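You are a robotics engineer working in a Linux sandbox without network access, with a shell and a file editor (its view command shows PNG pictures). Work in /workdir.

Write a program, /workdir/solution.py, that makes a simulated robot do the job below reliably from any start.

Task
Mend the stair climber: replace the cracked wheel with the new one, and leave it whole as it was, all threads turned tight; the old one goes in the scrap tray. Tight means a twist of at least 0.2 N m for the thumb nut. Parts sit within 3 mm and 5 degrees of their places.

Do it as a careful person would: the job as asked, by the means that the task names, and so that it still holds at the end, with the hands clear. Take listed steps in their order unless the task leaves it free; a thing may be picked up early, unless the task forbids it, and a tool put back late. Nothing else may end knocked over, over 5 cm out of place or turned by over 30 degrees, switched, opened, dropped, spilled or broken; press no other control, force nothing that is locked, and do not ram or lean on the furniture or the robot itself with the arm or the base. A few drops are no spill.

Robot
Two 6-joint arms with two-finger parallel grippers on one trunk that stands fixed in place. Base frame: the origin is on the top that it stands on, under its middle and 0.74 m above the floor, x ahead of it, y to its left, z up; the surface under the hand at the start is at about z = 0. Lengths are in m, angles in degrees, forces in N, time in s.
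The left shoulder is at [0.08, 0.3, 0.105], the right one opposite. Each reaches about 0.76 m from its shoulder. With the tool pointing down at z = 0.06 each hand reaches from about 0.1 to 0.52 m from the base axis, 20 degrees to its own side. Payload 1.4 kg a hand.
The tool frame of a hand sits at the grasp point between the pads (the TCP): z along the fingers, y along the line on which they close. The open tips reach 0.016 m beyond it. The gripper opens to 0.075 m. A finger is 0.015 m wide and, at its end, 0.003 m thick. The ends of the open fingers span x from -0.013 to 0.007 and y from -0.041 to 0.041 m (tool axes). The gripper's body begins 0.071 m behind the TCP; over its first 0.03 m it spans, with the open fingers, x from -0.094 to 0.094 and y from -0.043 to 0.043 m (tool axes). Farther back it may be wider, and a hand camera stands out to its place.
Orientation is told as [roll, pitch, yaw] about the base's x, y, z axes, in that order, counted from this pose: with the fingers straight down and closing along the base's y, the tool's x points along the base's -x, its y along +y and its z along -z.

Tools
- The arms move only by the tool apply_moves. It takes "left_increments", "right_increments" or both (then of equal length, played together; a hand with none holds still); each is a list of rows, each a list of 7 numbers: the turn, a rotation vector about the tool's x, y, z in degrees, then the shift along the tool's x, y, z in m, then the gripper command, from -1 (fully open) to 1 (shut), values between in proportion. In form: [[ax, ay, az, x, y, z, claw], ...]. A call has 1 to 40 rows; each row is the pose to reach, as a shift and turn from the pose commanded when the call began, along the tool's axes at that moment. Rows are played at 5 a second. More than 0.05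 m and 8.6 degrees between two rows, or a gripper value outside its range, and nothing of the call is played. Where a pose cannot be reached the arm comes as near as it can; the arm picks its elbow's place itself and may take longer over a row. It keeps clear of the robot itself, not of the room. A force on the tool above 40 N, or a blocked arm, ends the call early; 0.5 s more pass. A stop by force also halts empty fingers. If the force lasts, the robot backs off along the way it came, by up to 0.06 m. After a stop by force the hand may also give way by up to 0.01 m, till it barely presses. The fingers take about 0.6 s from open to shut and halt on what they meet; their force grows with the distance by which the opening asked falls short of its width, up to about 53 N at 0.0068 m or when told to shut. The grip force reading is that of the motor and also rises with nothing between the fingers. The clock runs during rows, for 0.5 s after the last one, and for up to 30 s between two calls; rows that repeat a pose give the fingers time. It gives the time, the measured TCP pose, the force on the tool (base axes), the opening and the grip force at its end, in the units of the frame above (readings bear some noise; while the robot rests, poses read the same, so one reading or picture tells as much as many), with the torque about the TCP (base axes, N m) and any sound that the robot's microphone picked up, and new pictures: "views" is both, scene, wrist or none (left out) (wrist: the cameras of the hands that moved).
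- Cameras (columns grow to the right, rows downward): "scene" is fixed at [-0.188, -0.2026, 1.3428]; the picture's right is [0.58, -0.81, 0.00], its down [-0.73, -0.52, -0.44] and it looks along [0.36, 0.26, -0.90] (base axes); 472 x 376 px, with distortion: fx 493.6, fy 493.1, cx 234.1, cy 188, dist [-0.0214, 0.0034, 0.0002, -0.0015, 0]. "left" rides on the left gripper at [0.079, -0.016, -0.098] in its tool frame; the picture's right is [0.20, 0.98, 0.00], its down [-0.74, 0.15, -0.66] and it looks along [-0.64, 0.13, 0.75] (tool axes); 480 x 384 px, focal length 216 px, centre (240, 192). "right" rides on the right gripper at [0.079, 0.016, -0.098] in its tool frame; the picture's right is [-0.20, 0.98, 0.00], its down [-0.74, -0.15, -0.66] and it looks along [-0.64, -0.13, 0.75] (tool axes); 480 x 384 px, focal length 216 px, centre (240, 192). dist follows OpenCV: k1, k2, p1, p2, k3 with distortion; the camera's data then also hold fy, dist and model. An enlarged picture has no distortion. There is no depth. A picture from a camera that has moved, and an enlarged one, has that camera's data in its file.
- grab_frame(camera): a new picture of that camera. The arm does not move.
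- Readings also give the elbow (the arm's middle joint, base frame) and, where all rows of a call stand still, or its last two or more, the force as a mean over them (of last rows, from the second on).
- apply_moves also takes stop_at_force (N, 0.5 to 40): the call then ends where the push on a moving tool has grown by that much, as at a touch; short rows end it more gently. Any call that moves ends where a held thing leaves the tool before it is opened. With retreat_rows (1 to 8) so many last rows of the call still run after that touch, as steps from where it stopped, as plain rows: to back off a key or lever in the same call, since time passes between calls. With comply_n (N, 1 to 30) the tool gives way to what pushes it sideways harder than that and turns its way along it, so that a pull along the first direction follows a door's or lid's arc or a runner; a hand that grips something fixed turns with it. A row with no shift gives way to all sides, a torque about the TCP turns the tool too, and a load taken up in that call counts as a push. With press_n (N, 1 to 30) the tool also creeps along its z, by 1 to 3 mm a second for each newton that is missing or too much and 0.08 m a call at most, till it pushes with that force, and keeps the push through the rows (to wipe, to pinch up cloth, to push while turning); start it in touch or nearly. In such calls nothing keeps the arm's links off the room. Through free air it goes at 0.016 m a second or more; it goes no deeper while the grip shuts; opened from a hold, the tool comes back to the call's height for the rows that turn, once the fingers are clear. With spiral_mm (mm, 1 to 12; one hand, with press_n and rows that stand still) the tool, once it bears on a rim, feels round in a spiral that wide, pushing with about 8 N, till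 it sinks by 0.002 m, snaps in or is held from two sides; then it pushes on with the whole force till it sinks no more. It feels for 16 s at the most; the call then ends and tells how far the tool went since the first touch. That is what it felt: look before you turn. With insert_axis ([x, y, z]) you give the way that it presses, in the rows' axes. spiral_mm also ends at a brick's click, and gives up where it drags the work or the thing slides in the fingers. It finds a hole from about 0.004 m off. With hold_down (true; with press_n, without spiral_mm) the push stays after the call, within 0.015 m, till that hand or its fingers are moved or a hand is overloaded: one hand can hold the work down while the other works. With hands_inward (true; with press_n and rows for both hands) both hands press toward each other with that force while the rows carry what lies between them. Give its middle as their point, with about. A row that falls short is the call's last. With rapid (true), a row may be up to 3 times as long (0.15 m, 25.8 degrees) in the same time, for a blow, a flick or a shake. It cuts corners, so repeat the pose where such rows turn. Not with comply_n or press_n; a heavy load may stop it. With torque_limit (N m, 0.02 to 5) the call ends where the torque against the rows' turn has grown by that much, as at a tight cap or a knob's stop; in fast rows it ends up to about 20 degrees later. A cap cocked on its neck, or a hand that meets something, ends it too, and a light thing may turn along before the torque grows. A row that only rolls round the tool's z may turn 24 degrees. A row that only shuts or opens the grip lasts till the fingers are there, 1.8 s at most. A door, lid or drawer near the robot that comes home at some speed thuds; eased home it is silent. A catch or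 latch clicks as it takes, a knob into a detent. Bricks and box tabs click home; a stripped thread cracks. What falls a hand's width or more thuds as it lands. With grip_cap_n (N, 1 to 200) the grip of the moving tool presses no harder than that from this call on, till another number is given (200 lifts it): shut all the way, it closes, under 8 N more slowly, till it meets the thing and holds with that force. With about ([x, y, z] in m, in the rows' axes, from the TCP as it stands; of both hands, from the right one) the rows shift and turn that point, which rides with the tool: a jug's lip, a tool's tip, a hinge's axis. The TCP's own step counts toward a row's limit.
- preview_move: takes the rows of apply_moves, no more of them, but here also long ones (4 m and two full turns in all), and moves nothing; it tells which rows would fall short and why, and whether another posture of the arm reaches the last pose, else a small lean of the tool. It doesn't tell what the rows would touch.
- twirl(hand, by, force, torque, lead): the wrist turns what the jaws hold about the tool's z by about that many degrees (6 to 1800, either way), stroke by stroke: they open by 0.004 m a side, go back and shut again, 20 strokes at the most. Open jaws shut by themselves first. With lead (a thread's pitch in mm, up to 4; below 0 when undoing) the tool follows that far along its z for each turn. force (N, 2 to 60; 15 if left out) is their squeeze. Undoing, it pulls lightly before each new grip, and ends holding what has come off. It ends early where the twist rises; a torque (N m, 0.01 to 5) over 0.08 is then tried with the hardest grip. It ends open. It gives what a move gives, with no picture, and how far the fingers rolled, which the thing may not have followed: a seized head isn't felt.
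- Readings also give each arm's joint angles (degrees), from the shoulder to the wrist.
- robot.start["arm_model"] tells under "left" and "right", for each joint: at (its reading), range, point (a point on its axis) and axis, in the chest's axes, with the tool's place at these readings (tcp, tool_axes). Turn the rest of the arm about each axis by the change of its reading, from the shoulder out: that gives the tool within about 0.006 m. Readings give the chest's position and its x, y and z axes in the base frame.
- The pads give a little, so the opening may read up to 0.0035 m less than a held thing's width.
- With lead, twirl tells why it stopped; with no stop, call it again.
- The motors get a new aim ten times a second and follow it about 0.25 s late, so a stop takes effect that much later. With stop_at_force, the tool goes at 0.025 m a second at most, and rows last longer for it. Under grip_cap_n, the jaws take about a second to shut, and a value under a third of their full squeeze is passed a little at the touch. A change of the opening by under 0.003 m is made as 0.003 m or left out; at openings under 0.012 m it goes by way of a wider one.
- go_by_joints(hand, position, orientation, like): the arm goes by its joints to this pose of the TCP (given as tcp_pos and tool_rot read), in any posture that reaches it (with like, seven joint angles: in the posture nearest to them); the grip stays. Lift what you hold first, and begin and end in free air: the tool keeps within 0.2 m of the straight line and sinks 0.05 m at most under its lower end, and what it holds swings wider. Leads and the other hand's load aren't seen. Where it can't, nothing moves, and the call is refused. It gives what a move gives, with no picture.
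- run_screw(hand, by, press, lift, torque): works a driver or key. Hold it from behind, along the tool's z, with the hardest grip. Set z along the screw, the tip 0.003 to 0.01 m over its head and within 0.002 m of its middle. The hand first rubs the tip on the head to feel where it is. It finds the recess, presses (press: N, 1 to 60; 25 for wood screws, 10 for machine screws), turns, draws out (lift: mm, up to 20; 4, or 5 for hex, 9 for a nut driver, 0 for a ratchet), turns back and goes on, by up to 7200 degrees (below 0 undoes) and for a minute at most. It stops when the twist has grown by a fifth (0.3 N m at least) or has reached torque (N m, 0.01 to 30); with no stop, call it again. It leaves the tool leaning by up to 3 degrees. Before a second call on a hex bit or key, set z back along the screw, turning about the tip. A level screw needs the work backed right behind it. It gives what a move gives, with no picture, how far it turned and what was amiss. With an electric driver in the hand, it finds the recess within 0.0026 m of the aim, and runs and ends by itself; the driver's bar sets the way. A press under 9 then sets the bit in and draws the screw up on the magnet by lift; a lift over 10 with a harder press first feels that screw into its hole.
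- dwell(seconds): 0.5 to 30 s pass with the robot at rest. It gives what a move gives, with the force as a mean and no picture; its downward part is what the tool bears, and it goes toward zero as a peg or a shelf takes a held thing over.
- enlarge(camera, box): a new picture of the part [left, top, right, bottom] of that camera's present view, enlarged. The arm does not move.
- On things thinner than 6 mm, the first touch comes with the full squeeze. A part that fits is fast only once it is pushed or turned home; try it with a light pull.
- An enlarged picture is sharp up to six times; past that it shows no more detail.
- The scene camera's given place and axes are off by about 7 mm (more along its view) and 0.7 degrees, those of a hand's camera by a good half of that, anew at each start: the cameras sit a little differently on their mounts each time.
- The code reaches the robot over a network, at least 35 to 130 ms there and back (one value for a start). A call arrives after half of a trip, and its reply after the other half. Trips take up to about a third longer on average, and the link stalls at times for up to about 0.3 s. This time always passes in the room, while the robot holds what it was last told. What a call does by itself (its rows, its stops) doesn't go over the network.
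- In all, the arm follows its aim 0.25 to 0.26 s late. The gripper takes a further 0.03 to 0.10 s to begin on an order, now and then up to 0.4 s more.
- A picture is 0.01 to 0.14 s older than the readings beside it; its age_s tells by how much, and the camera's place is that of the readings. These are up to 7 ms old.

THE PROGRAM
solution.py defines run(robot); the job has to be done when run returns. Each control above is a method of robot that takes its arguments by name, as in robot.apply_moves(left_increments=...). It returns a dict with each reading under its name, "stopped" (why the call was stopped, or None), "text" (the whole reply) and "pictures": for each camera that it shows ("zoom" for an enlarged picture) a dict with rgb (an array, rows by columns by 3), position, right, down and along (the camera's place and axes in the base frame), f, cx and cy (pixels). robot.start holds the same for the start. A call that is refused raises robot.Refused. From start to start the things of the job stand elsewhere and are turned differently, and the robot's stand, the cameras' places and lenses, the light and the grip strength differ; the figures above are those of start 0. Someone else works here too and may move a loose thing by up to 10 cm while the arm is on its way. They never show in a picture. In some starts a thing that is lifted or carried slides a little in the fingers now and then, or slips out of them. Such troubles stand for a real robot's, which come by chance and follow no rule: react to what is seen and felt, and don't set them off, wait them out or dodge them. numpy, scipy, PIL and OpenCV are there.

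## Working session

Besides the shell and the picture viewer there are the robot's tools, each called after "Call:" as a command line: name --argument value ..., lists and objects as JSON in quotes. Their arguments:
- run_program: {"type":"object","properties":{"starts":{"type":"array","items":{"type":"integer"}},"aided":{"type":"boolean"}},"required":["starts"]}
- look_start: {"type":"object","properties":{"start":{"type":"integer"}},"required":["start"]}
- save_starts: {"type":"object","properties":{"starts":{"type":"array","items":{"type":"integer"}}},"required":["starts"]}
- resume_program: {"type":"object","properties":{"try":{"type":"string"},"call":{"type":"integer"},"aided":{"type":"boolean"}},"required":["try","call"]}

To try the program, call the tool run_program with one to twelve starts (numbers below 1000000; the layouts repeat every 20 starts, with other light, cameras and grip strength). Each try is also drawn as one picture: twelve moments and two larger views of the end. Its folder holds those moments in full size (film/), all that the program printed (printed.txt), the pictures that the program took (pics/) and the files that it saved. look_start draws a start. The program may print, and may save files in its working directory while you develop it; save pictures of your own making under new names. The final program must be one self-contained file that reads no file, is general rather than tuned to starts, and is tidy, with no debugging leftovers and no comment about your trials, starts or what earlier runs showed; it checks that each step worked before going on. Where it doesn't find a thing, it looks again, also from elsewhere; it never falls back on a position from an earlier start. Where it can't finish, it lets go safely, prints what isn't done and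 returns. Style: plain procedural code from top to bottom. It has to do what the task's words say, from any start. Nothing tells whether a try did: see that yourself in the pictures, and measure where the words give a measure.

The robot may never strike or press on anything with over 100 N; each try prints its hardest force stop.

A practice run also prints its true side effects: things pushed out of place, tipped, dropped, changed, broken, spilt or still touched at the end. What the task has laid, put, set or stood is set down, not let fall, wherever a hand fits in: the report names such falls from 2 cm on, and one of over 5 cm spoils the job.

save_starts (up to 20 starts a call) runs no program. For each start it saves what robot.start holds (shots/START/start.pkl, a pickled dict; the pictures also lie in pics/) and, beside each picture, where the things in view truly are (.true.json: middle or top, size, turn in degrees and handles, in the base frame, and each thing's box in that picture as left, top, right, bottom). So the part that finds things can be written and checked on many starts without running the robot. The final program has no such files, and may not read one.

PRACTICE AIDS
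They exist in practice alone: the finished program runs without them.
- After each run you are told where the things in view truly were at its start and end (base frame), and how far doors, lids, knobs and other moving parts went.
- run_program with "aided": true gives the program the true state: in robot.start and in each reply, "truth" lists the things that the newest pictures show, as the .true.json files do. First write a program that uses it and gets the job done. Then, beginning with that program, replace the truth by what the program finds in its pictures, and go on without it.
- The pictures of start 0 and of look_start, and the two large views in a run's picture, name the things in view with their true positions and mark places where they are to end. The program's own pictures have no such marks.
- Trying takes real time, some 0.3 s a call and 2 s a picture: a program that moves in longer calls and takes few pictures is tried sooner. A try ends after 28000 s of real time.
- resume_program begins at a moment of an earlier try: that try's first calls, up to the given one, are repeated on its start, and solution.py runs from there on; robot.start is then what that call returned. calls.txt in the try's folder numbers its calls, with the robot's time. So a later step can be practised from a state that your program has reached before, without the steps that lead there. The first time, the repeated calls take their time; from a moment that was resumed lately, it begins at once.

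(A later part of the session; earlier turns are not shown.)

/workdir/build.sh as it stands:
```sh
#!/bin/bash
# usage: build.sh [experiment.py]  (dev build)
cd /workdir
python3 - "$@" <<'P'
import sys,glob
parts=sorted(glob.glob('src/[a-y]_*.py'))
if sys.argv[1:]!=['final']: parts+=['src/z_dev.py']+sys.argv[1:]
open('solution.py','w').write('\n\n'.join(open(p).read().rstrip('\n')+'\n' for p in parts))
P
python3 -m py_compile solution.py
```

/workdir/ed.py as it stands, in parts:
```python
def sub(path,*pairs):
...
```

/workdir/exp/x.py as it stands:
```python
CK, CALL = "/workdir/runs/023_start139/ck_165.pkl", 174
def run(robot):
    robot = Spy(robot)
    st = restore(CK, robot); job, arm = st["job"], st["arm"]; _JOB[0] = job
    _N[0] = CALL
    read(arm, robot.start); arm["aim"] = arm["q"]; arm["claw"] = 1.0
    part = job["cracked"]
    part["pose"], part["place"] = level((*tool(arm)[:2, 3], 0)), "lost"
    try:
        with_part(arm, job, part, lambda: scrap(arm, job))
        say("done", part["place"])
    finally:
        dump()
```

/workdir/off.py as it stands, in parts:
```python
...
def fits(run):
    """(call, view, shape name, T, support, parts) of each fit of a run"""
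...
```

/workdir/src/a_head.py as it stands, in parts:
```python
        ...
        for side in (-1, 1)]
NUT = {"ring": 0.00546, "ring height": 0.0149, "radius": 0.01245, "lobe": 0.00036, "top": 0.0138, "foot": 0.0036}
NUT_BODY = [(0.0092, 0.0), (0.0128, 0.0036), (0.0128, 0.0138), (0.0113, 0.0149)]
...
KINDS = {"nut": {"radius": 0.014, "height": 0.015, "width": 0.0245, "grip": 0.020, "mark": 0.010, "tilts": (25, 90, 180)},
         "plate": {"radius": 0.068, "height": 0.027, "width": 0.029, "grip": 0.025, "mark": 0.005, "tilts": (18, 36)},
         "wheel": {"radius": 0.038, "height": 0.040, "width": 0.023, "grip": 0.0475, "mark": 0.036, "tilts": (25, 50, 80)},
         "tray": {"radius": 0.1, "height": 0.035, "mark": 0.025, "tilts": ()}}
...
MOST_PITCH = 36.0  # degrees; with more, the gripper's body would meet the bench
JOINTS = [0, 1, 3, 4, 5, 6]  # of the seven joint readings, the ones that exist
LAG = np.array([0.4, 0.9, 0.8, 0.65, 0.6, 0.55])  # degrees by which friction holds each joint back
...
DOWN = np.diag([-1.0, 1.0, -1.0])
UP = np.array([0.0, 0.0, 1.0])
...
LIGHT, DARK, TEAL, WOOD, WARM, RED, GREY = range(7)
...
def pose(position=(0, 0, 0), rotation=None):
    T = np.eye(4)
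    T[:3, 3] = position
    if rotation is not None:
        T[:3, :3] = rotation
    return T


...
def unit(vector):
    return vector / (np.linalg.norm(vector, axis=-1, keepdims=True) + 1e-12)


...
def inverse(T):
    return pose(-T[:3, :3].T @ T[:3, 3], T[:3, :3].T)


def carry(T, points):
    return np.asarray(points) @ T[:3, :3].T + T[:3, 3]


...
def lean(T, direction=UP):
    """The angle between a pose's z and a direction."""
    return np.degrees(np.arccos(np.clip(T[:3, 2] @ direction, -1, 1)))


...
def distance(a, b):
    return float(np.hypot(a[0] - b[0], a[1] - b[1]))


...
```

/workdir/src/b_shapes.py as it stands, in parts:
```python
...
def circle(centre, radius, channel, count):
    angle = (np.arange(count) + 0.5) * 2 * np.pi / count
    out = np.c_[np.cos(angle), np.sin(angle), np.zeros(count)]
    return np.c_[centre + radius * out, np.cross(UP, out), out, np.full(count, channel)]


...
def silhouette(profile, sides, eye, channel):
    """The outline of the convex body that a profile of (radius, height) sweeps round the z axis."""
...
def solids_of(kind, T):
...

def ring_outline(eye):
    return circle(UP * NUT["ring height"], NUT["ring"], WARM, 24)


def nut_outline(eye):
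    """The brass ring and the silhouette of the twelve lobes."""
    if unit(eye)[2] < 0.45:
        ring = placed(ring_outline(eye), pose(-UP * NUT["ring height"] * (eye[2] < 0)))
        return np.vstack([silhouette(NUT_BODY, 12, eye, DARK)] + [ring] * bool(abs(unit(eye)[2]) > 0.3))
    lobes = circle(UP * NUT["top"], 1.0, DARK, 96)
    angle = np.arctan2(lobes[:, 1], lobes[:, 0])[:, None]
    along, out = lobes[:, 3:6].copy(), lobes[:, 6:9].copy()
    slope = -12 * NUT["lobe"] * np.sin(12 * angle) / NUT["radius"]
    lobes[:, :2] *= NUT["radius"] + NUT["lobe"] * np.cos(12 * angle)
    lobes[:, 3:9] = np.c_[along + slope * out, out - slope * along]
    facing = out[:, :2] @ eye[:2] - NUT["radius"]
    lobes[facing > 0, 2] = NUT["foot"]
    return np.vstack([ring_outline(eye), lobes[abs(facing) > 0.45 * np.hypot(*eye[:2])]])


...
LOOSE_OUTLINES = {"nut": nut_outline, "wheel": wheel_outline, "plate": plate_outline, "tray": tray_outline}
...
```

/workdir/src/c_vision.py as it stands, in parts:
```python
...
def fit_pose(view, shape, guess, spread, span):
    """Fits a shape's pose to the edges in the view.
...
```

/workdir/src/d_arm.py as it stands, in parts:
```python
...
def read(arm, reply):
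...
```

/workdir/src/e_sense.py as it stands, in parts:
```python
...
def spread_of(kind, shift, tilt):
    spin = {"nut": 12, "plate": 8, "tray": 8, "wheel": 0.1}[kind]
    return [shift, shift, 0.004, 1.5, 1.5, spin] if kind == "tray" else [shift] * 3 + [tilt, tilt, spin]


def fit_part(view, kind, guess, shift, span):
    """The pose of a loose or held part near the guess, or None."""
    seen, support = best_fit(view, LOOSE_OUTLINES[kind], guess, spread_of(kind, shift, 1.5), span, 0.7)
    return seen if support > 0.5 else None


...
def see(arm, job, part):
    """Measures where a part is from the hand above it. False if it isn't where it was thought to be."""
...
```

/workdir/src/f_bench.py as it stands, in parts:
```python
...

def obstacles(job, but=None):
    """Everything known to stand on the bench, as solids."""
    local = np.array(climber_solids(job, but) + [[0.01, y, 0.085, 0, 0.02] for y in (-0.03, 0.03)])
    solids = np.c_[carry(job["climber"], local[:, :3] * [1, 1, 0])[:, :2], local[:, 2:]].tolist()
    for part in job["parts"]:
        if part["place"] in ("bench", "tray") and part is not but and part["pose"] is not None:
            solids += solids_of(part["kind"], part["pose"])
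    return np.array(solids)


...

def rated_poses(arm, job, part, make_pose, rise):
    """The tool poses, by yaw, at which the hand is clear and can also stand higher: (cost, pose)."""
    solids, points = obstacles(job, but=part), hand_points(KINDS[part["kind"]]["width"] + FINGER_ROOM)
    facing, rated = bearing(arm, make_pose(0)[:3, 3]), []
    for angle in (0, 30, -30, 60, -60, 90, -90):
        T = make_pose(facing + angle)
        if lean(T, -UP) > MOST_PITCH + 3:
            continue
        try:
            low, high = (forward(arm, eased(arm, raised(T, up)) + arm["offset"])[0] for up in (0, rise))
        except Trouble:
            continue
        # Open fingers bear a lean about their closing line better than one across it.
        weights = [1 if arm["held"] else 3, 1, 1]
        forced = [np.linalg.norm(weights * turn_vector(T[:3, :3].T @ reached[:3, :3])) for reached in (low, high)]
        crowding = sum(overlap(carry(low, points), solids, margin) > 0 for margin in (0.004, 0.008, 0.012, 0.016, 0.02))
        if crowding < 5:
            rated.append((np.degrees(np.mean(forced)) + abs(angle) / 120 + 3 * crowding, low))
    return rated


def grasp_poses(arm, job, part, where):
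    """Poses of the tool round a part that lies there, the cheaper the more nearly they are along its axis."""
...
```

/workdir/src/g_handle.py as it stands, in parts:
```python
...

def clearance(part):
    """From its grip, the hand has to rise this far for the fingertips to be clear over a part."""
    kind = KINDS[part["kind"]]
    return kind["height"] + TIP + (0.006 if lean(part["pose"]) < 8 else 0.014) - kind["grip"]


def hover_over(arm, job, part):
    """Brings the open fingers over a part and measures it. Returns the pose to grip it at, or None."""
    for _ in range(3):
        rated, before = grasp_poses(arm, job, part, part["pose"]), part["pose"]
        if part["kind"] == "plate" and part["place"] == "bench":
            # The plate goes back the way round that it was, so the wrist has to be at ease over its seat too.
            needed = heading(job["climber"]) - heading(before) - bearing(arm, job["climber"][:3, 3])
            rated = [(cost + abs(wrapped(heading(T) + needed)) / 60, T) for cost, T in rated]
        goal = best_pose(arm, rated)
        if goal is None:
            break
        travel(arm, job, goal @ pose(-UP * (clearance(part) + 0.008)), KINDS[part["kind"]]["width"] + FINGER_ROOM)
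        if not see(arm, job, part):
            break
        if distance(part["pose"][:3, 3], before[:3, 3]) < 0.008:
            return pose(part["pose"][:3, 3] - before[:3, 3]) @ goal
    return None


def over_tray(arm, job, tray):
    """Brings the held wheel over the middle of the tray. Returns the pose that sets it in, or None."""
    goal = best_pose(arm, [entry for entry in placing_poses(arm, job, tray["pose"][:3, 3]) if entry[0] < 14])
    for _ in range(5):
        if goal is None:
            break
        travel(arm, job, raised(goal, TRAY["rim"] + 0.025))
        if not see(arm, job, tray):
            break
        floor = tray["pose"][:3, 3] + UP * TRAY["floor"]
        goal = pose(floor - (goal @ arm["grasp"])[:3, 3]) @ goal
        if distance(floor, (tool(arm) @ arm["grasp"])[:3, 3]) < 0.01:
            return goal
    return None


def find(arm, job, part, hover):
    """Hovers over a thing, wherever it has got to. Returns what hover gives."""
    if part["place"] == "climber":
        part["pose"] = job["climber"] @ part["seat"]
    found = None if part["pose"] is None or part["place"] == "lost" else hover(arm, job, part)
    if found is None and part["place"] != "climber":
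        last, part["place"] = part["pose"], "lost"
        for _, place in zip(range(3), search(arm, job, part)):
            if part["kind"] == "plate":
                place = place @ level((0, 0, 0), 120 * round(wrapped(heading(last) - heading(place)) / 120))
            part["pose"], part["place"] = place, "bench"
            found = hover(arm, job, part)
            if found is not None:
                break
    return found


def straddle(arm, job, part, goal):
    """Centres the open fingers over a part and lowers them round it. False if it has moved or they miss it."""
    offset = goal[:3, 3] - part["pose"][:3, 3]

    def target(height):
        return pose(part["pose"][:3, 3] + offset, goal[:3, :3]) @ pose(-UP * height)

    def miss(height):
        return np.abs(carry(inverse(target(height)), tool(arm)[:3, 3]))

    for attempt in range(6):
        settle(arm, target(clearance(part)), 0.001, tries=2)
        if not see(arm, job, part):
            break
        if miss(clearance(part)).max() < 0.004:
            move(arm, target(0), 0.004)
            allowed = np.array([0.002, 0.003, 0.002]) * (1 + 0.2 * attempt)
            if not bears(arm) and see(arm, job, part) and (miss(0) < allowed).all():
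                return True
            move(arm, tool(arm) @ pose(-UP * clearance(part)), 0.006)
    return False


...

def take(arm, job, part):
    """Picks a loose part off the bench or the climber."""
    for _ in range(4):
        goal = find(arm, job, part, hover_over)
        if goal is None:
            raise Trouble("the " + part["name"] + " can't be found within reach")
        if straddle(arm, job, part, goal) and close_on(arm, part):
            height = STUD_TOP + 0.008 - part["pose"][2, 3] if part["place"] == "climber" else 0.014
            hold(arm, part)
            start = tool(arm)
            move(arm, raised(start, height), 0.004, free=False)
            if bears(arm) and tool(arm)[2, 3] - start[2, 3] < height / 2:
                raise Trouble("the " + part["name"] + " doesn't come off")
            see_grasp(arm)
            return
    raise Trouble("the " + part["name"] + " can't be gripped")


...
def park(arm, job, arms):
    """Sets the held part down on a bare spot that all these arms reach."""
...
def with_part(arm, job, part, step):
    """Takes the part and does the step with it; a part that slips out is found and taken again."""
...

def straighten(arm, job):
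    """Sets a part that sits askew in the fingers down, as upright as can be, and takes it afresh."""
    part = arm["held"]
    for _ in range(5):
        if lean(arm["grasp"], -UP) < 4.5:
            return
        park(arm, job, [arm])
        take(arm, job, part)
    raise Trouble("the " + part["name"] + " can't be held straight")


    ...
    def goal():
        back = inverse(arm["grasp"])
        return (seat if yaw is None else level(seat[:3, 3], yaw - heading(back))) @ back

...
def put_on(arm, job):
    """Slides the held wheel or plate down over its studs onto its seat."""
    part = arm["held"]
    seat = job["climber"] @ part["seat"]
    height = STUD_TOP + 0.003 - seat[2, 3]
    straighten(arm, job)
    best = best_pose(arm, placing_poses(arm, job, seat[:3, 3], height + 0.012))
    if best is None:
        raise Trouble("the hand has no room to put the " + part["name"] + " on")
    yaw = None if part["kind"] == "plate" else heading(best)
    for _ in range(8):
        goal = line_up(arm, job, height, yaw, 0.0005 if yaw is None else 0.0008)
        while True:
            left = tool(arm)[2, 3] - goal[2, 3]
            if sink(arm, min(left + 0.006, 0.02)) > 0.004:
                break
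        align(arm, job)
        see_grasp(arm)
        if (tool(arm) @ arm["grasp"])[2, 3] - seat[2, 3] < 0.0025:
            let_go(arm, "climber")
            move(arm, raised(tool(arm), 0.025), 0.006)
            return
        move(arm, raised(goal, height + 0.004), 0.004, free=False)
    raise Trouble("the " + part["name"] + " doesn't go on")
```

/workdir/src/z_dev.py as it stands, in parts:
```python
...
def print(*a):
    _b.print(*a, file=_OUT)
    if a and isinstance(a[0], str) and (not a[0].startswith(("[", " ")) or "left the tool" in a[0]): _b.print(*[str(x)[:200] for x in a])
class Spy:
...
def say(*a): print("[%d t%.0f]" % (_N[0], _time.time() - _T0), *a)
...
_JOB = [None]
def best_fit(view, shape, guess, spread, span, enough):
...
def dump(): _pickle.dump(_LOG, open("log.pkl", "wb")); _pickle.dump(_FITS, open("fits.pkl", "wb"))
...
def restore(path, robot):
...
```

View /workdir/runs/027_start157/film.png

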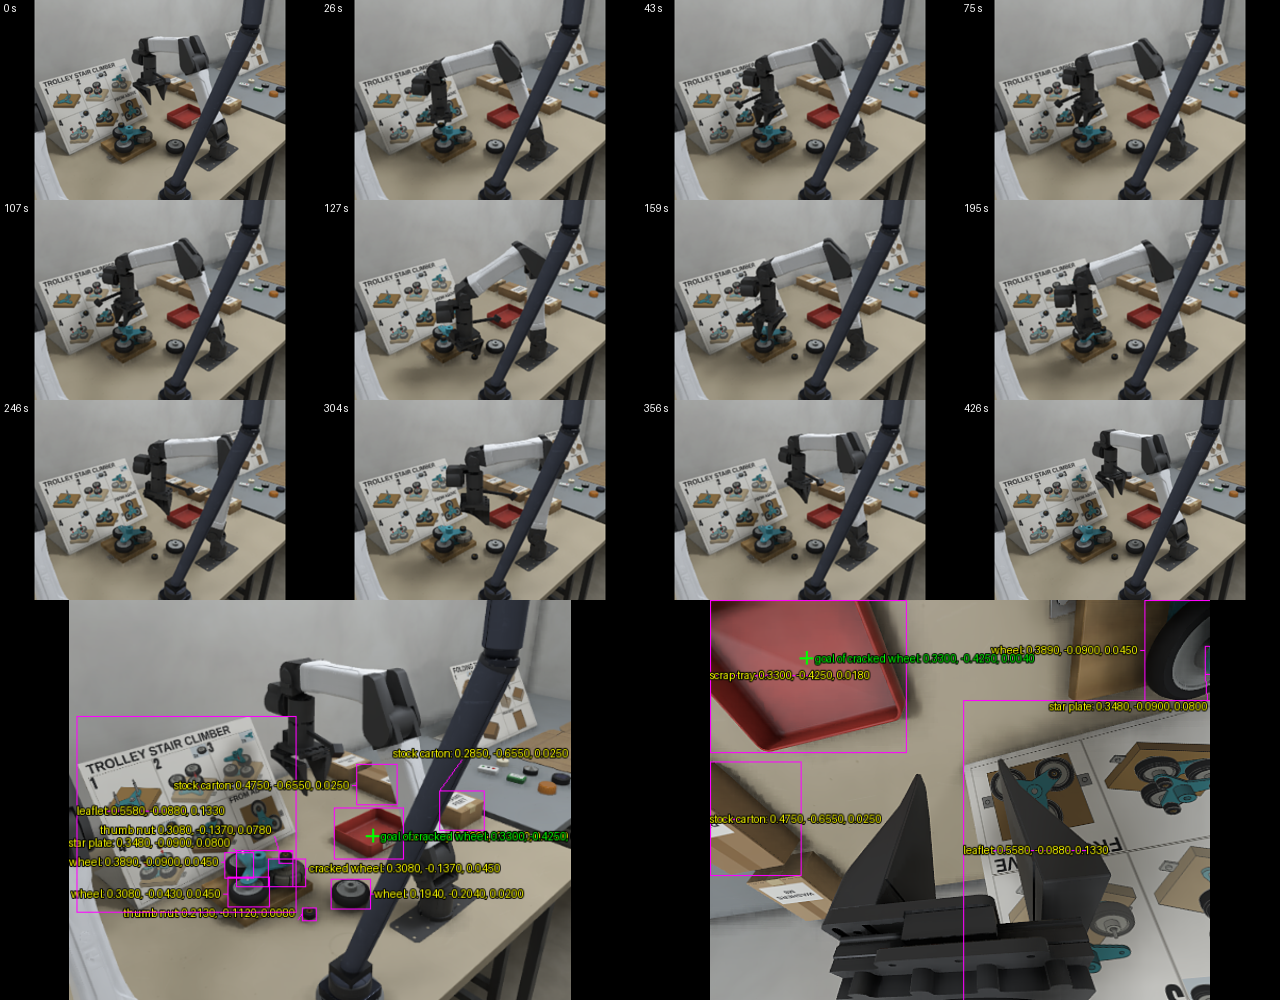

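```bash
cd /workdir; cat > t.py <<'E'
from ed import sub
sub('src/a_head.py',('NUT = {"ring": 0.00546, "ring height": 0.0149,','NUT = {"ring": 0.00546, "lower ring": 0.0052, "height": 0.0149,'))
sub('src/b_shapes.py',(('def ring_outline(eye):','    angle = np.arctan2(lobes[:, 1]'),'''def ring_outline(eye):
    """The nut's brass ring, on the face that is turned to the eye."""
    return circle(UP * NUT["height"], NUT["ring"], WARM, 24) if eye[2] > 0 else circle(0, NUT["lower ring"], WARM, 24)


def nut_outline(eye):
    """The brass ring and the silhouette of the twelve lobes."""
    steepness = abs(unit(eye)[2])
    if steepness < 0.45:
        return np.vstack([silhouette(NUT_BODY, 12, eye, DARK)] + [ring_outline(eye)] * bool(steepness > 0.3))
    near, far = (NUT["top"], NUT["foot"]) if eye[2] > 0 else (NUT["foot"], NUT["top"])
    lobes = circle(UP * near, 1.0, DARK, 96)
'''),('lobes[facing > 0, 2] = NUT["foot"]','lobes[facing > 0, 2] = far'))
E
cat ed.py; python3 t.py; sed -n '/^def ring_outline/,/^def tray_outline/p' src/b_shapes.py; grep -n "ring height" src/*.py
```

```text
def sub(path,*pairs):
    s=open(path).read()
    for a,b in pairs:
        if isinstance(a,tuple):
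            i=s.index(a[0]); j=s.index(a[1],i) if a[1] else len(s); s=s[:i]+b+s[j:]
        else:
            assert s.count(a)==1,(path,a,s.count(a)); s=s.replace(a,b)
    open(path,'w').write(s)
def ring_outline(eye):
    """The nut's brass ring, on the face that is turned to the eye."""
    return circle(UP * NUT["height"], NUT["ring"], WARM, 24) if eye[2] > 0 else circle(0, NUT["lower ring"], WARM, 24)


def nut_outline(eye):
    """The brass ring and the silhouette of the twelve lobes."""
    steepness = abs(unit(eye)[2])
    if steepness < 0.45:
        return np.vstack([silhouette(NUT_BODY, 12, eye, DARK)] + [ring_outline(eye)] * bool(steepness > 0.3))
    near, far = (NUT["top"], NUT["foot"]) if eye[2] > 0 else (NUT["foot"], NUT["top"])
    lobes = circle(UP * near, 1.0, DARK, 96)
    angle = np.arctan2(lobes[:, 1], lobes[:, 0])[:, None]
    along, out = lobes[:, 3:6].copy(), lobes[:, 6:9].copy()
    slope = -12 * NUT["lobe"] * np.sin(12 * angle) / NUT["radius"]
    lobes[:, :2] *= NUT["radius"] + NUT["lobe"] * np.cos(12 * angle)
    lobes[:, 3:9] = np.c_[along + slope * out, out - slope * along]
    facing = out[:, :2] @ eye[:2] - NUT["radius"]
    lobes[facing > 0, 2] = far
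    return np.vstack([ring_outline(eye), lobes[abs(facing) > 0.45 * np.hypot(*eye[:2])]])


def tray_outline(eye):
```

```bash
cd /workdir; cat > t.py <<'E'
from off import *
import sys
flip=pose(UP*0.0149)@pose(rotation=DOWN)
res=[]
for run in sorted(glob.glob('runs/027_*')+glob.glob('runs/023_start12*')):
    run=os.path.basename(run)
    if run[-3:] in('153','154'): continue
    k=0
    for n,get,name,T,s,parts in fits(run):
        if name=='nut_outline' and s>0.5 and lean(T)<20:
            k+=1
            if k%3: continue
            v=get(); a=fit_pose(v,nut_outline,T,spread_of('nut',0.003,1.5),0.0); b=fit_pose(v,nut_outline,T@flip,spread_of('nut',0.003,1.5),0.004)
            res.append((s,a[1],b[1]))
            if a[1]-b[1]<0.1: print(run,n,'%.2f %.2f %.2f'%(s,a[1],b[1]))
res=np.array(res); print(len(res)); print(np.percentile(res[:,0],[0,2,5,10,50])); print(np.percentile(res[:,0]-res[:,2],[0,2,5,10,50])); print(np.percentile(res[:,2],[50,90,98,100]))
E
python3 t.py
```

```text
023_start128 343 0.88 0.87 0.90
135
[0.87 0.88 0.88 0.9  0.96]
[-0.02  0.16  0.17  0.18  0.22]
[0.74 0.77 0.8  0.9 ]
```

```bash
cd /workdir; cat > t.py <<'E'
from ed import sub
sub('src/e_sense.py',('''    seen, support = best_fit(view, LOOSE_OUTLINES[kind], guess, spread_of(kind, shift, 1.5), span, 0.7)
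    return''','''    shape, spread = LOOSE_OUTLINES[kind], spread_of(kind, shift, 1.5)
    seen, support = best_fit(view, shape, guess, spread, span, 0.7)
    if kind == "nut" and support < 0.85:
        overturned, backing = best_fit(view, shape, seen @ pose(UP * NUT["height"], DOWN), spread, 0.004, 0.7)
        if backing > support + 0.1:
            seen, support = overturned, backing
    return'''))
sub('src/g_handle.py',('''def clearance(part):''','''def middle(part):
    return carry(part["pose"], UP * KINDS[part["kind"]]["height"] / 2)


def clearance(part):'''),
('''        rated, before = grasp_poses(arm, job, part, part["pose"]), part["pose"]
''','''        rated, before, was = grasp_poses(arm, job, part, part["pose"]), part["pose"], middle(part)
'''),
('''        if distance(part["pose"][:3, 3], before[:3, 3]) < 0.008:
            return pose(part["pose"][:3, 3] - before[:3, 3]) @ goal
''','''        if distance(middle(part), was) < 0.008 and lean(part["pose"], before[:3, 2]) < 10:
            return pose(middle(part) - was) @ goal
'''),
('''            part["pose"], part["place"] = place, "bench"
''','''            part["pose"], part["place"] = place, "bench"
            for other in loose(job, but=part):
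                if distance(middle(other), middle(part)) < KINDS[other["kind"]]["radius"] + 0.09:
                    see(arm, job, other)
'''),
('offset = goal[:3, 3] - part["pose"][:3, 3]','offset = goal[:3, 3] - middle(part)'),
('return pose(part["pose"][:3, 3] + offset, goal[:3, :3])','return pose(middle(part) + offset, goal[:3, :3])'),
('''                take(arm, job, part)
            return step()''','''                take(arm, job, part)
                straighten(arm, job, MOST_PITCH)
            return step()'''),
('def straighten(arm, job):','def straighten(arm, job, allowed):'),
('if lean(arm["grasp"], -UP) < 4.5:','if lean(arm["grasp"], -UP) < allowed:'),
('''    for _ in range(5):
        if lean(arm["grasp"]''','''    for _ in range(8):
        if lean(arm["grasp"]'''),
('    straighten(arm, job)\n','    straighten(arm, job, ASKEW)\n'))
sub('src/h_nuts.py',('straighten(arm, job)','straighten(arm, job, ASKEW)'))
sub('src/a_head.py',('JOINTS = [0,','ASKEW = 4.5  # degrees by which a part may sit tilted in the fingers when it is put on\nJOINTS = [0,'))
sub('src/f_bench.py',('''def obstacles(job, but=None):''','''def loose(job, but):
    """The things that are known to lie on the bench or in the tray."""
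    return [part for part in job["parts"] if part["place"] in ("bench", "tray") and part["pose"] is not None and part is not but]


def obstacles(job, but=None):'''),
('''    for part in job["parts"]:
        if part["place"] in ("bench", "tray") and part is not but and part["pose"] is not None:
            solids += solids_of(part["kind"], part["pose"])
    return np.array(solids)''','''    return np.array(solids + [solid for part in loose(job, but) for solid in solids_of(part["kind"], part["pose"])])'''))
E
python3 t.py; cat > exp/srch.py <<'E'
def run(robot):
    robot = Spy(robot)
    st = restore(CK, robot); job, arm, part = st["job"], st["arm"], st["part"]; _JOB[0] = job
    read(arm, robot.start); arm["aim"] = arm["q"]
    try:
        with_part(arm, job, part, lambda: park(arm, job, [arm]))
        say("done", part["place"], lean(part["pose"]))
    except Trouble as t: print("Stopped:", t)
    finally:
        dump()
E
(echo 'CK = "/workdir/runs/027_start153/ck_s50.pkl"'; cat exp/srch.py) > exp/x.py; ./build.sh exp/x.py
```

```text
(no output)
```

Call:
resume_program --try "027_start153" --call 50 --aided true

```text
start 153: the program ran to its end; ended at 126 s after 8 calls; force stops 0; side effects: none; picture: runs/028_start153/film.png
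truly, at the start (base frame, m): wheel middle [0.396, -0.007, 0.02], turned -1.0 degrees; wheel middle [0.268, 0.07, 0.045], turned -45.0 degrees; wheel middle [0.178, 0.046, 0.045], turned -45.0 degrees; star plate middle [0.239, 0.041, 0.08], turned -45.0 degrees; thumb nut middle [0.268, 0.07, 0.078], turned -45.0 degrees; thumb nut middle [0.178, 0.046, 0.078], turned -45.0 degrees; thumb nut middle [0.244, -0.02, 0.078], turned -45.0 degrees; cracked wheel middle [0.244, -0.02, 0.045], turned -45.0 degrees; scrap tray top [0.463, -0.209, 0.004], turned -45.0 degrees; scrap tray middle [0.463, -0.209, 0.018], turned -45.0 degrees; stock carton middle [0.594, -0.403, 0.025], turned -46.0 degrees; stock carton middle [0.064, 0.665, 0.025], turned -44.0 degrees; stock carton middle [0.728, -0.269, 0.025], turned -44.0 degrees; stock carton middle [-0.071, 0.53, 0.025], turned -46.0 degrees; leaflet middle [0.481, 0.177, 0.133], turned -50.0 degrees
truly, at the end (base frame, m): wheel middle [0.396, -0.007, 0.02], turned -1.0 degrees; wheel middle [0.268, 0.07, 0.045], turned -45.0 degrees; wheel middle [0.178, 0.046, 0.045], turned -45.0 degrees; star plate middle [0.239, 0.041, 0.08], turned -45.0 degrees; thumb nut middle [0.075, 0.127, 0.008], turned -36.0 degrees; thumb nut middle [0.178, 0.046, 0.078], turned -45.0 degrees; thumb nut middle [0.244, -0.02, 0.078], turned -45.0 degrees; cracked wheel middle [0.244, -0.02, 0.045], turned -45.0 degrees; scrap tray top [0.463, -0.209, 0.004], turned -45.0 degrees; scrap tray middle [0.463, -0.209, 0.018], turned -45.0 degrees; stock carton middle [0.594, -0.403, 0.025], turned -46.0 degrees; stock carton middle [0.728, -0.269, 0.025], turned -44.0 degrees; stock carton middle [-0.205, 0.396, 0.025], turned -44.0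 degrees; stock carton middle [-0.071, 0.53, 0.025], turned -46.0 degrees; leaflet middle [0.481, 0.177, 0.133], turned -50.0 degrees
Stopped: the hand ran into something
```

```bash
cd /workdir; grep -v "  fit" runs/028_start153/log.txt | cut -c1-230 | head -90
```

```text
[50 t204] >> take nut
[50 t204] >> search nut
[51 t210]   travel   | tcp [131.27 118.45 147.39] yaw -69.0 lean 0.4 w 0.0 F [-1.6, 2.9, -3.1] Mz -0.02 
[53 t213]       fallen [ 89.35 125.42   0.  ] best 0.98 [ 89.58 125.86  17.11] lean 179 all 179:0.98 179:0.98 179:0.98 179:0.98 179:0.98 179:0.98 level 0.74
[53 t213]   make_out nut [ 89.56 125.95   9.61] lean 179 
   [54 preview_move] left hand would fall short: row 5, 6, 7 (row 5: the arm would meet the robot's body; short by 0.009 m and 5.0 degrees; no clear posture reaches the last pose from here; it does with the tool turned by [23.0, -
   [55 preview_move] left hand would fall short: row 7 (row 7: the arm would meet the robot's body; short by 0.009 m and 0.0 degrees; no clear posture reaches the last pose from here; it does with the tool turned by [12.0, 9.0, 0.
   [56 preview_move] left hand would fall short: row 10 (row 10: the arm would meet the robot's body; short by 0.086 m and 0.0 degrees; no clear posture reaches the last pose from here; it does with the tool turned by [4.0, 12.0, 
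   [57 preview_move] every row is in reach
   [58 apply_moves] left joints allow a turn about the tool's z of: [60.0, -10.0] | stops so far: 1 | stopped in row 23 (left hand): the arm was blocked (arm near the robot's body); the commanded pose is now the measured one
Stopped: the hand ran into something
```

```bash
cd /workdir; cat > t.py <<'E'
from ed import sub
sub('src/f_bench.py',('''def rated_poses(''','''def leans_safely(job, T):
    """Whether a hand at this pose keeps its body off the bench, and its wrist from the trunk and the leaflet."""
    ends = carry(T, [(0, 0, 0), (0, 0, -0.2)])
    out, ahead = np.linalg.norm(ends[:, :2], axis=1), carry(inverse(job["climber"]), ends)[:, 0]
    return lean(T, -UP) < MOST_PITCH + 3 and out[1] > min(out[0], 0.25) - 0.02 and ahead[1] < max(ahead[0], 0.06) + 0.02


def rated_poses('''),('if lean(T, -UP) > MOST_PITCH + 3:','if not leans_safely(job, T):'))
E
python3 t.py; ./build.sh exp/x.py
```

```text
(no output)
```

Call:
resume_program --try "027_start153" --call 50 --aided true

```text
start 153: the program ran to its end; ended at 408 s after 318 calls; force stops 0; side effects: none; picture: runs/029_start153/film.png
truly, at the start (base frame, m): wheel middle [0.396, -0.007, 0.02], turned -1.0 degrees; wheel middle [0.268, 0.07, 0.045], turned -45.0 degrees; wheel middle [0.178, 0.046, 0.045], turned -45.0 degrees; star plate middle [0.239, 0.041, 0.08], turned -45.0 degrees; thumb nut middle [0.268, 0.07, 0.078], turned -45.0 degrees; thumb nut middle [0.178, 0.046, 0.078], turned -45.0 degrees; thumb nut middle [0.244, -0.02, 0.078], turned -45.0 degrees; cracked wheel middle [0.244, -0.02, 0.045], turned -45.0 degrees; scrap tray top [0.463, -0.209, 0.004], turned -45.0 degrees; scrap tray middle [0.463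, -0.209, 0.018], turned -45.0 degrees; stock carton middle [0.594, -0.403, 0.025], turned -46.0 degrees; stock carton middle [0.064, 0.665, 0.025], turned -44.0 degrees; stock carton middle [0.728, -0.269, 0.025], turned -44.0 degrees; stock carton middle [-0.071, 0.53, 0.025], turned -46.0 degrees; leaflet middle [0.481, 0.177, 0.133], turned -50.0 degrees
truly, at the end (base frame, m): wheel middle [0.396, -0.007, 0.02], turned -1.0 degrees; wheel middle [0.268, 0.07, 0.045], turned -45.0 degrees; wheel middle [0.178, 0.046, 0.045], turned -45.0 degrees; star plate middle [0.239, 0.041, 0.08], turned -45.0 degrees; thumb nut middle [0.351, -0.067, 0.008], turned -88.0 degrees; thumb nut middle [0.178, 0.046, 0.078], turned -45.0 degrees; thumb nut middle [0.244, -0.02, 0.078], turned -45.0 degrees; cracked wheel middle [0.244, -0.02, 0.045], turned -45.0 degrees; scrap tray top [0.463, -0.209, 0.004], turned -45.0 degrees; scrap tray middle [0.463, -0.209, 0.018], turned -45.0 degrees; stock carton middle [0.594, -0.403, 0.025], turned -46.0 degrees; leaflet middle [0.507, 0.194, 0.133], turned -54.0 degrees; stock carton middle [0.728, -0.269, 0.025], turned -44.0 degrees
```

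```bash
cd /workdir; grep -v "  fit" runs/029_start153/log.txt | cut -c1-230 | head -90
```

```text
[50 t3] >> take nut
[50 t3] >> search nut
[51 t16]   travel   | tcp [133.69 119.5  141.68] yaw -69.0 lean 1.0 w 24.6 F [-1.5, 2.7, -1.7] Mz -0.03 
[53 t20]       fallen [187.1    3.52   0.  ] best 0.28 [200.63  10.26  16.26] lean 98 all 98:0.28 78:0.20 104:0.19 84:0.13 9:0.11 95:0.10 level 0.09
[54 t23]       fallen [177.9   39.17   0.  ] best 0.18 [182.83  30.13  10.33] lean 92 all 92:0.18 90:0.17 16:0.16 0:0.15 20:0.15 23:0.15 level 0.15
[55 t26]       fallen [211.25 -17.18   0.  ] best 0.26 [213.07  -7.69  -0.36] lean 35 all 35:0.26 92:0.22 0:0.20 180:0.19 180:0.19 180:0.19 level 0.20
[56 t29]       fallen [187.6   10.57   0.  ] best 0.26 [190.14  24.97  18.99] lean 74 all 74:0.26 0:0.23 81:0.19 34:0.17 87:0.17 79:0.17 level 0.23
[57 t32]       fallen [173.3   32.27  35.  ] best 0.24 [172.44  22.59  57.89] lean 96 all 96:0.24 31:0.21 27:0.18 86:0.17 20:0.16 97:0.15 level 0.13
[58 t34]       fallen [190.55  17.32  35.  ] best 0.23 [190.26  22.53  41.16] lean 23 all 23:0.23 40:0.20 98:0.20 90:0.20 92:0.17 0:0.16 level 0.16
[59 t37]       fallen [165.25  62.17  35.  ] best 0.30 [163.06  70.03  53.54] lean 1 all 1:0.30 83:0.25 13:0.24 97:0.24 68:0.22 88:0.21 level 0.30
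[60 t40]       fallen [281.6  104.57  35.  ] best 0.17 [280.05 107.96  46.36] lean 89 all 89:0.17 90:0.16 33:0.15 85:0.12 37:0.12 34:0.12 level 0.11
[61 t43]       fallen [159.5   61.02  70.  ] best 0.34 [160.58  72.95  90.78] lean 87 all 87:0.34 93:0.33 180:0.30 180:0.30 180:0.30 180:0.30 level 0.23
[62 t46]       fallen [257.6  116.57  70.  ] best 0.28 [249.8  104.75  84.04] lean 92 all 92:0.28 179:0.23 179:0.23 179:0.23 179:0.23 179:0.23 level 0.12
[63 t50]       fallen [125.6  122.57   0.  ] best 0.00 [125.6  122.57   0.  ] lean 0 all 0:0.00 90:0.00 90:0.00 90:0.00 90:0.00 90:0.00 level 0.00
[63 t50]   make_out nut None TRUE [('thumb nut', (0.12, 0.118, 0.128), -45.0, 1)]
[65 t57]   travel   | tcp [254.74  88.03 144.45] yaw -47.7 lean 0.6 w 24.6 F [-3.5, 1.8, -1.0] Mz -0.04 TRUE [('thumb nut', (0.242, 0.085, 0.131), -24.0, 1)]
[66 t58]   align  True off [ 0.29  0.06 -0.6  -2.53  1.32 -0.16] | tcp [254.62  86.35 144.57] yaw -48.0 lean 0.4 w 24.6 F [-3.5, 1.8, -1.0] Mz -0.04 
[68 t61]       fallen [168.75   6.62   0.  ] best 0.23 [160.9   17.58  14.45] lean 81 all 81:0.23 88:0.20 23:0.15 23:0.13 25:0.12 180:0.12 level 0.12
[69 t64]       fallen [329.75  25.02   0.  ] best 0.18 [330.85  26.92  24.53] lean 180 all 180:0.18 180:0.18 180:0.18 180:0.18 180:0.18 180:0.18 level 0.17
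[70 t67]       fallen [325.6   88.57   0.  ] best 0.28 [320.41  77.72   7.49] lean 88 all 88:0.28 88:0.07 93:0.07 91:0.07 90:0.07 180:0.07 level 0.04
[71 t69]       fallen [153.6   10.57   0.  ] best 0.07 [141.66   7.74  11.78] lean 92 all 92:0.07 96:0.07 0:0.07 27:0.06 90:0.05 90:0.04 level 0.07
[72 t72]       fallen [171.05  30.77  35.  ] best 0.17 [182.04  23.76  51.85] lean 85 all 85:0.17 30:0.16 32:0.15 180:0.14 180:0.14 180:0.14 level 0.12
[73 t75]       fallen [295.6  100.57  35.  ] best 0.30 [291.85  88.29  46.59] lean 92 all 92:0.30 93:0.15 91:0.11 26:0.08 82:0.08 87:0.07 level 0.07
[74 t78]       fallen [177.6   76.57  35.  ] best 0.20 [173.76  79.38  42.17] lean 78 all 78:0.20 95:0.17 90:0.15 88:0.12 89:0.12 0:0.12 level 0.12
[75 t81]       fallen [174.5   52.62  70.  ] best 0.30 [180.85  59.5   86.58] lean 83 all 83:0.30 95:0.25 90:0.23 37:0.19 37:0.18 90:0.15 level 0.13
[76 t84]       fallen [225.6   68.57  70.  ] best 0.28 [224.74  64.41  83.01] lean 108 all 108:0.28 92:0.23 180:0.22 180:0.22 180:0.22 180:0.22 level 0.22
[77 t87]       fallen [261.6  108.57  70.  ] best 0.21 [259.84 103.86  84.38] lean 23 all 23:0.21 87:0.19 87:0.15 92:0.12 88:0.12 87:0.10 level 0.08
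[78 t90]       fallen [179.6   86.57  70.  ] best 0.15 [178.35  99.16  79.13] lean 88 all 88:0.15 180:0.13 180:0.13 180:0.13 180:0.13 180:0.13 level 0.12
[79 t92]       fallen [255.6   86.57   0.  ] best 0.33 [273.14  76.48  12.18] lean 101 all 101:0.33 77:0.30 85:0.08 93:0.07 90:0.03 0:0.02 level 0.02
[79 t92]   make_out nut None TRUE [('thumb nut', (0.242, 0.085, 0.132), -24.0, 1)]
[81 t98]   travel   | tcp [297.95  61.03 147.98] yaw -44.9 lean 2.5 w 24.6 F [-4.3, 2.3, -2.3] Mz 0.0 TRUE [('thumb nut', (0.285, 0.06, 0.135), -21.0, 2)]
[82 t99]   align  True off [ 0.24  0.13 -0.74 -2.24  1.2  -0.2 ] | tcp [297.47  61.53 148.28] yaw -44.9 lean 2.3 w 24.6 F [-4.3, 2.3, -2.3] Mz 0.0 
[84 t102]       fallen [282.37  69.89  71.  ] best 0.32 [285.33  61.74  98.58] lean 90 all 90:0.32 87:0.28 89:0.28 80:0.28 51:0.26 85:0.25 level 0.20
[85 t105]       fallen [408.05 -35.83   0.  ] best 0.30 [405.93 -31.67   9.18] lean 78 all 78:0.30 99:0.24 78:0.21 94:0.17 0:0.17 30:0.17 level 0.17
[86 t108]       fallen [383.9   -3.63   0.  ] best 0.19 [382.42   6.71  19.97] lean 24 all 24:0.19 0:0.17 180:0.16 180:0.16 180:0.16 180:0.16 level 0.17
[87 t111]       fallen [403.45 -15.13   0.  ] best 0.23 [397.53  -9.2    8.7 ] lean 101 all 101:0.23 89:0.23 0:0.21 180:0.21 180:0.21 180:0.21 level 0.21
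[88 t113]       fallen [316.55  94.52   0.  ] best 0.23 [310.51  85.6    7.3 ] lean 85 all 85:0.23 93:0.10 91:0.10 19:0.08 90:0.07 93:0.06 level 0.01
[89 t116]       fallen [360.9   14.77  35.  ] best 0.28 [360.58  25.21  50.43] lean 14 all 14:0.28 17:0.28 86:0.22 16:0.20 22:0.19 95:0.17 level 0.15
[90 t120]       fallen [308.55  92.52  35.  ] best 0.28 [295.4   86.06  45.11] lean 92 all 92:0.28 82:0.10 29:0.09 86:0.08 90:0.07 92:0.07 level 0.05
[91 t123]       fallen [228.55  60.52  35.  ] best 0.30 [228.62  49.42  49.51] lean 102 all 102:0.30 80:0.28 31:0.25 23:0.24 97:0.20 43:0.19 level 0.18
[92 t126]       fallen [356.3   10.17  70.  ] best 0.25 [367.22  13.6   71.12] lean 0 all 0:0.25 82:0.24 37:0.20 103:0.19 180:0.19 180:0.19 level 0.25
[93 t129]       fallen [232.55  64.52  70.  ] best 0.30 [232.69  76.34  76.02] lean 85 all 85:0.30 91:0.28 99:0.28 100:0.28 0:0.24 89:0.23 level 0.24
[94 t131]       fallen [280.55 102.52  70.  ] best 0.33 [279.67  88.43  81.08] lean 94 all 94:0.33 47:0.18 19:0.17 89:0.12 93:0.11 90:0.10 level 0.08
[95 t134]       fallen [300.55  62.52   0.  ] best 0.17 [294.98  63.52  13.57] lean 82 all 82:0.17 91:0.15 83:0.14 53:0.13 83:0.12 26:0.11 level 0.09
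[95 t134]   make_out nut None TRUE [('thumb nut', (0.286, 0.06, 0.136), -21.0, 3)]
[97 t139]   travel   | tcp [280.33  78.38 149.92] yaw -45.3 lean 0.3 w 24.6 F [2.8, -2.3, 1.7] Mz 0.04 TRUE [('thumb nut', (0.269, 0.078, 0.137), -21.0, 1)]
[98 t140]   align  True off [-0.04  0.14 -0.72 -2.47  1.24  0.03] | tcp [281.98  78.77 149.58] yaw -44.8 lean 0.5 w 24.6 F [2.8, -2.3, 1.7] Mz 0.04 
[100 t143]       fallen [364.45  19.47   0.  ] best 0.23 [364.56  22.86  11.1 ] lean 89 all 89:0.23 104:0.20 0:0.18 91:0.17 88:0.17 84:0.16 level 0.18
[101 t145]       fallen [320.35  90.67   0.  ] best 0.23 [314.67  81.31   9.55] lean 84 all 84:0.23 89:0.10 24:0.09 0:0.09 180:0.09 180:0.09 level 0.09
[102 t148]       fallen [230.35  42.67   0.  ] best 0.28 [233.23  50.63  13.62] lean 74 all 74:0.28 102:0.28 85:0.17 91:0.17 90:0.16 92:0.15 level 0.13
[103 t151]       fallen [312.35  18.67   0.  ] best 0.23 [318.03  12.35   5.43] lean 0 all 0:0.23 27:0.20 20:0.18 91:0.17 91:0.17 180:0.15 level 0.23
[104 t153]       fallen [306.35  94.67  35.  ] best 0.14 [308.5   80.22  45.32] lean 87 all 87:0.14 93:0.12 24:0.11 94:0.11 20:0.09 91:0.07 level 0.04
[105 t156]       fallen [232.35  52.67  35.  ] best 0.25 [229.29  52.34  46.42] lean 85 all 85:0.25 79:0.20 91:0.20 93:0.20 180:0.14 180:0.14 level 0.12
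[106 t159]       fallen [258.35  94.67  35.  ] best 0.28 [254.38  94.33  42.02] lean 79 all 79:0.28 90:0.12 87:0.11 91:0.10 90:0.10 90:0.07 level 0.06
[107 t162]       fallen [230.35  66.67  70.  ] best 0.33 [219.57  67.81  78.64] lean 88 all 88:0.33 102:0.28 86:0.23 91:0.20 93:0.20 0:0.17 level 0.17
[108 t164]       fallen [270.35 106.67  70.  ] best 0.23 [265.17 117.15  78.51] lean 94 all 94:0.23 83:0.20 180:0.15 180:0.15 180:0.15 180:0.15 level 0.04
[109 t167]       fallen [268.35  26.67  70.  ] best 0.29 [283.68  25.9   82.95] lean 98 all 98:0.29 87:0.27 99:0.23 0:0.21 89:0.17 88:0.15 level 0.21
[110 t170]       fallen [344.35 162.67   0.  ] best 0.11 [359.69 155.21  16.35] lean 87 all 87:0.11 28:0.07 91:0.07 90:0.06 180:0.06 180:0.06 level 0.00
[110 t170]   make_out nut None TRUE [('thumb nut', (0.268, 0.078, 0.136), -21.0, 1)]
[112 t176]   travel   | tcp [165.27  69.75 146.48] yaw -65.7 lean 0.3 w 24.6 F [1.8, -3.4, 1.8] Mz -0.03 TRUE [('thumb nut', (0.152, 0.07, 0.133), -42.0, 1)]
[113 t177]   align  True off [-0.06  0.2  -0.59 -2.25  1.39 -0.08] | tcp [165.26  71.26 146.01] yaw -65.8 lean 0.7 w 24.6 F [1.8, -3.4, 1.8] Mz -0.03 
[115 t180]       fallen [318.35  96.67   0.  ] best 0.38 [312.1   85.95   7.6 ] lean 90 all 90:0.38 90:0.28 89:0.20 47:0.18 91:0.14 85:0.11 level 0.05
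[116 t182]       fallen [166.35  20.67   0.  ] best 0.38 [176.28  28.4    9.9 ] lean 91 all 91:0.38 79:0.30 94:0.15 96:0.14 85:0.13 89:0.12 level 0.04
[117 t185]       fallen [280.35  38.67   0.  ] best 0.38 [286.89  45.23   6.94] lean 99 all 99:0.38 41:0.20 43:0.20 42:0.20 32:0.16 0:0.15 level 0.15
[118 t187]       fallen [232.35 -41.33   0.  ] best 0.23 [228.77 -20.35  10.98] lean 101 all 101:0.23 97:0.19 86:0.15 96:0.14 180:0.14 180:0.14 level 0.12
[119 t189]       fallen [298.35 100.67  35.  ] best 0.25 [293.99  91.01  36.11] lean 99 all 99:0.25 31:0.11 97:0.11 85:0.10 98:0.09 90:0.09 level 0.07
[120 t191]       fallen [338.35  22.67  35.  ] best 0.25 [331.46  31.16  46.37] lean 0 all 0:0.25 180:0.21 180:0.21 180:0.21 180:0.21 180:0.21 level 0.25
[121 t194]       fallen [254.35  52.67  35.  ] best 0.23 [258.79  63.59  40.75] lean 95 all 95:0.23 91:0.21 84:0.20 92:0.20 102:0.19 179:0.16 level 0.15
[122 t196]       fallen [160.35  40.67  35.  ] best 0.35 [170.83  44.4   41.36] lean 103 all 103:0.35 96:0.23 84:0.17 94:0.14 92:0.13 96:0.10 level 0.05
[123 t199]       fallen [163.75  55.42  70.  ] best 0.36 [166.74  58.49  88.98] lean 93 all 93:0.36 91:0.30 25:0.22 90:0.20 85:0.17 23:0.17 level 0.16
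[124 t201]       fallen [302.35  40.67  70.  ] best 0.29 [307.66  43.34  69.05] lean 0 all 0:0.29 75:0.29 180:0.26 180:0.26 180:0.26 180:0.26 level 0.29
[125 t203]       fallen [152.35  70.67  70.  ] best 0.33 [155.07  70.99  76.3 ] lean 80 all 80:0.33 77:0.25 93:0.19 91:0.17 180:0.16 180:0.16 level 0.14
[126 t206]       fallen [250.35 108.67  70.  ] best 0.25 [246.66 112.34  82.56] lean 87 all 87:0.25 86:0.16 83:0.14 82:0.14 94:0.11 89:0.10 level 0.06
[127 t209]       fallen [164.35  68.67   0.  ] best 0.12 [151.25  78.36   8.97] lean 86 all 86:0.12 92:0.11 91:0.06 87:0.06 0:0.05 180:0.04 level 0.05
[127 t209]   make_out nut None TRUE [('thumb nut', (0.151, 0.07, 0.132), -42.0, 1)]
[129 t215]   travel   | tcp [175.49 134.48 150.26] yaw -54.9 lean 0.4 w 24.6 F [0.6, -2.6, 0.9] Mz 0.03 TRUE [('thumb nut', (0.162, 0.132, 0.137), -31.0, 1)]
[131 t218]       fallen [245.5   58.97   0.  ] best 0.22 [239.59  67.29   3.43] lean 76 all 76:0.22 93:0.17 82:0.17 0:0.16 18:0.16 78:0.15 level 0.16
[132 t221]       fallen [227.1   79.67  35.  ] best 0.20 [230.42  75.81  42.02] lean 102 all 102:0.20 93:0.20 26:0.19 22:0.19 25:0.19 180:0.15 level 0.13
[133 t224]       fallen [161.3   63.72  35.  ] best 0.33 [178.21  54.25  32.33] lean 108 all 108:0.33 68:0.28 80:0.28 98:0.25 89:0.23 86:0.22 level 0.17
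[134 t227]       fallen [170.75  55.52  70.  ] best 0.27 [191.98  55.72  84.68] lean 85 all 85:0.27 95:0.24 92:0.23 17:0.22 95:0.22 21:0.20 level 0.17
[135 t230]       fallen [153.3   75.72  70.  ] best 0.27 [151.93  87.58  66.7 ] lean 88 all 88:0.27 98:0.23 86:0.23 75:0.22 0:0.19 180:0.18 level 0.19
[136 t232]       fallen [117.3  221.72   0.  ] best 0.00 [117.3  221.72   0.  ] lean 0 all 0:0.00 90:0.00 90:0.00 90:0.00 90:0.00 90:0.00 level 0.00
[136 t232]   make_out nut None 
[138 t236]   travel   | tcp [183.66 147.31 150.41] yaw -50.8 lean 0.5 w 24.6 F [0.9, -2.5, 1.4] Mz -0.01 TRUE [('thumb nut', (0.17, 0.145, 0.137), -27.0, 1)]
[140 t239]       fallen [259.    76.37   0.  ] best 0.17 [258.81  83.72  13.23] lean 91 all 91:0.17 82:0.17 83:0.16 0:0.15 36:0.15 85:0.15 level 0.15
[141 t242]       fallen [239.45  95.92  35.  ] best 0.26 [232.27 105.39  50.05] lean 86 all 86:0.26 16:0.24 88:0.17 180:0.15 180:0.15 180:0.15 level 0.14
[142 t244]       fallen [160.35  54.67  35.  ] best 0.30 [173.38  54.69  40.98] lean 102 all 102:0.30 0:0.24 180:0.23 180:0.23 180:0.23 180:0.23 level 0.24
[143 t248]       fallen [152.35  80.67  70.  ] best 0.25 [156.81  77.85  75.11] lean 96 all 96:0.25 88:0.25 87:0.25 99:0.23 89:0.22 0:0.18 level 0.18
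[144 t251]       fallen [150.35 212.67   0.  ] best 0.00 [150.35 212.67   0.  ] lean 0 all 0:0.00 90:0.00 90:0.00 90:0.00 90:0.00 90:0.00 level 0.00
[144 t251]   make_out nut None 
```

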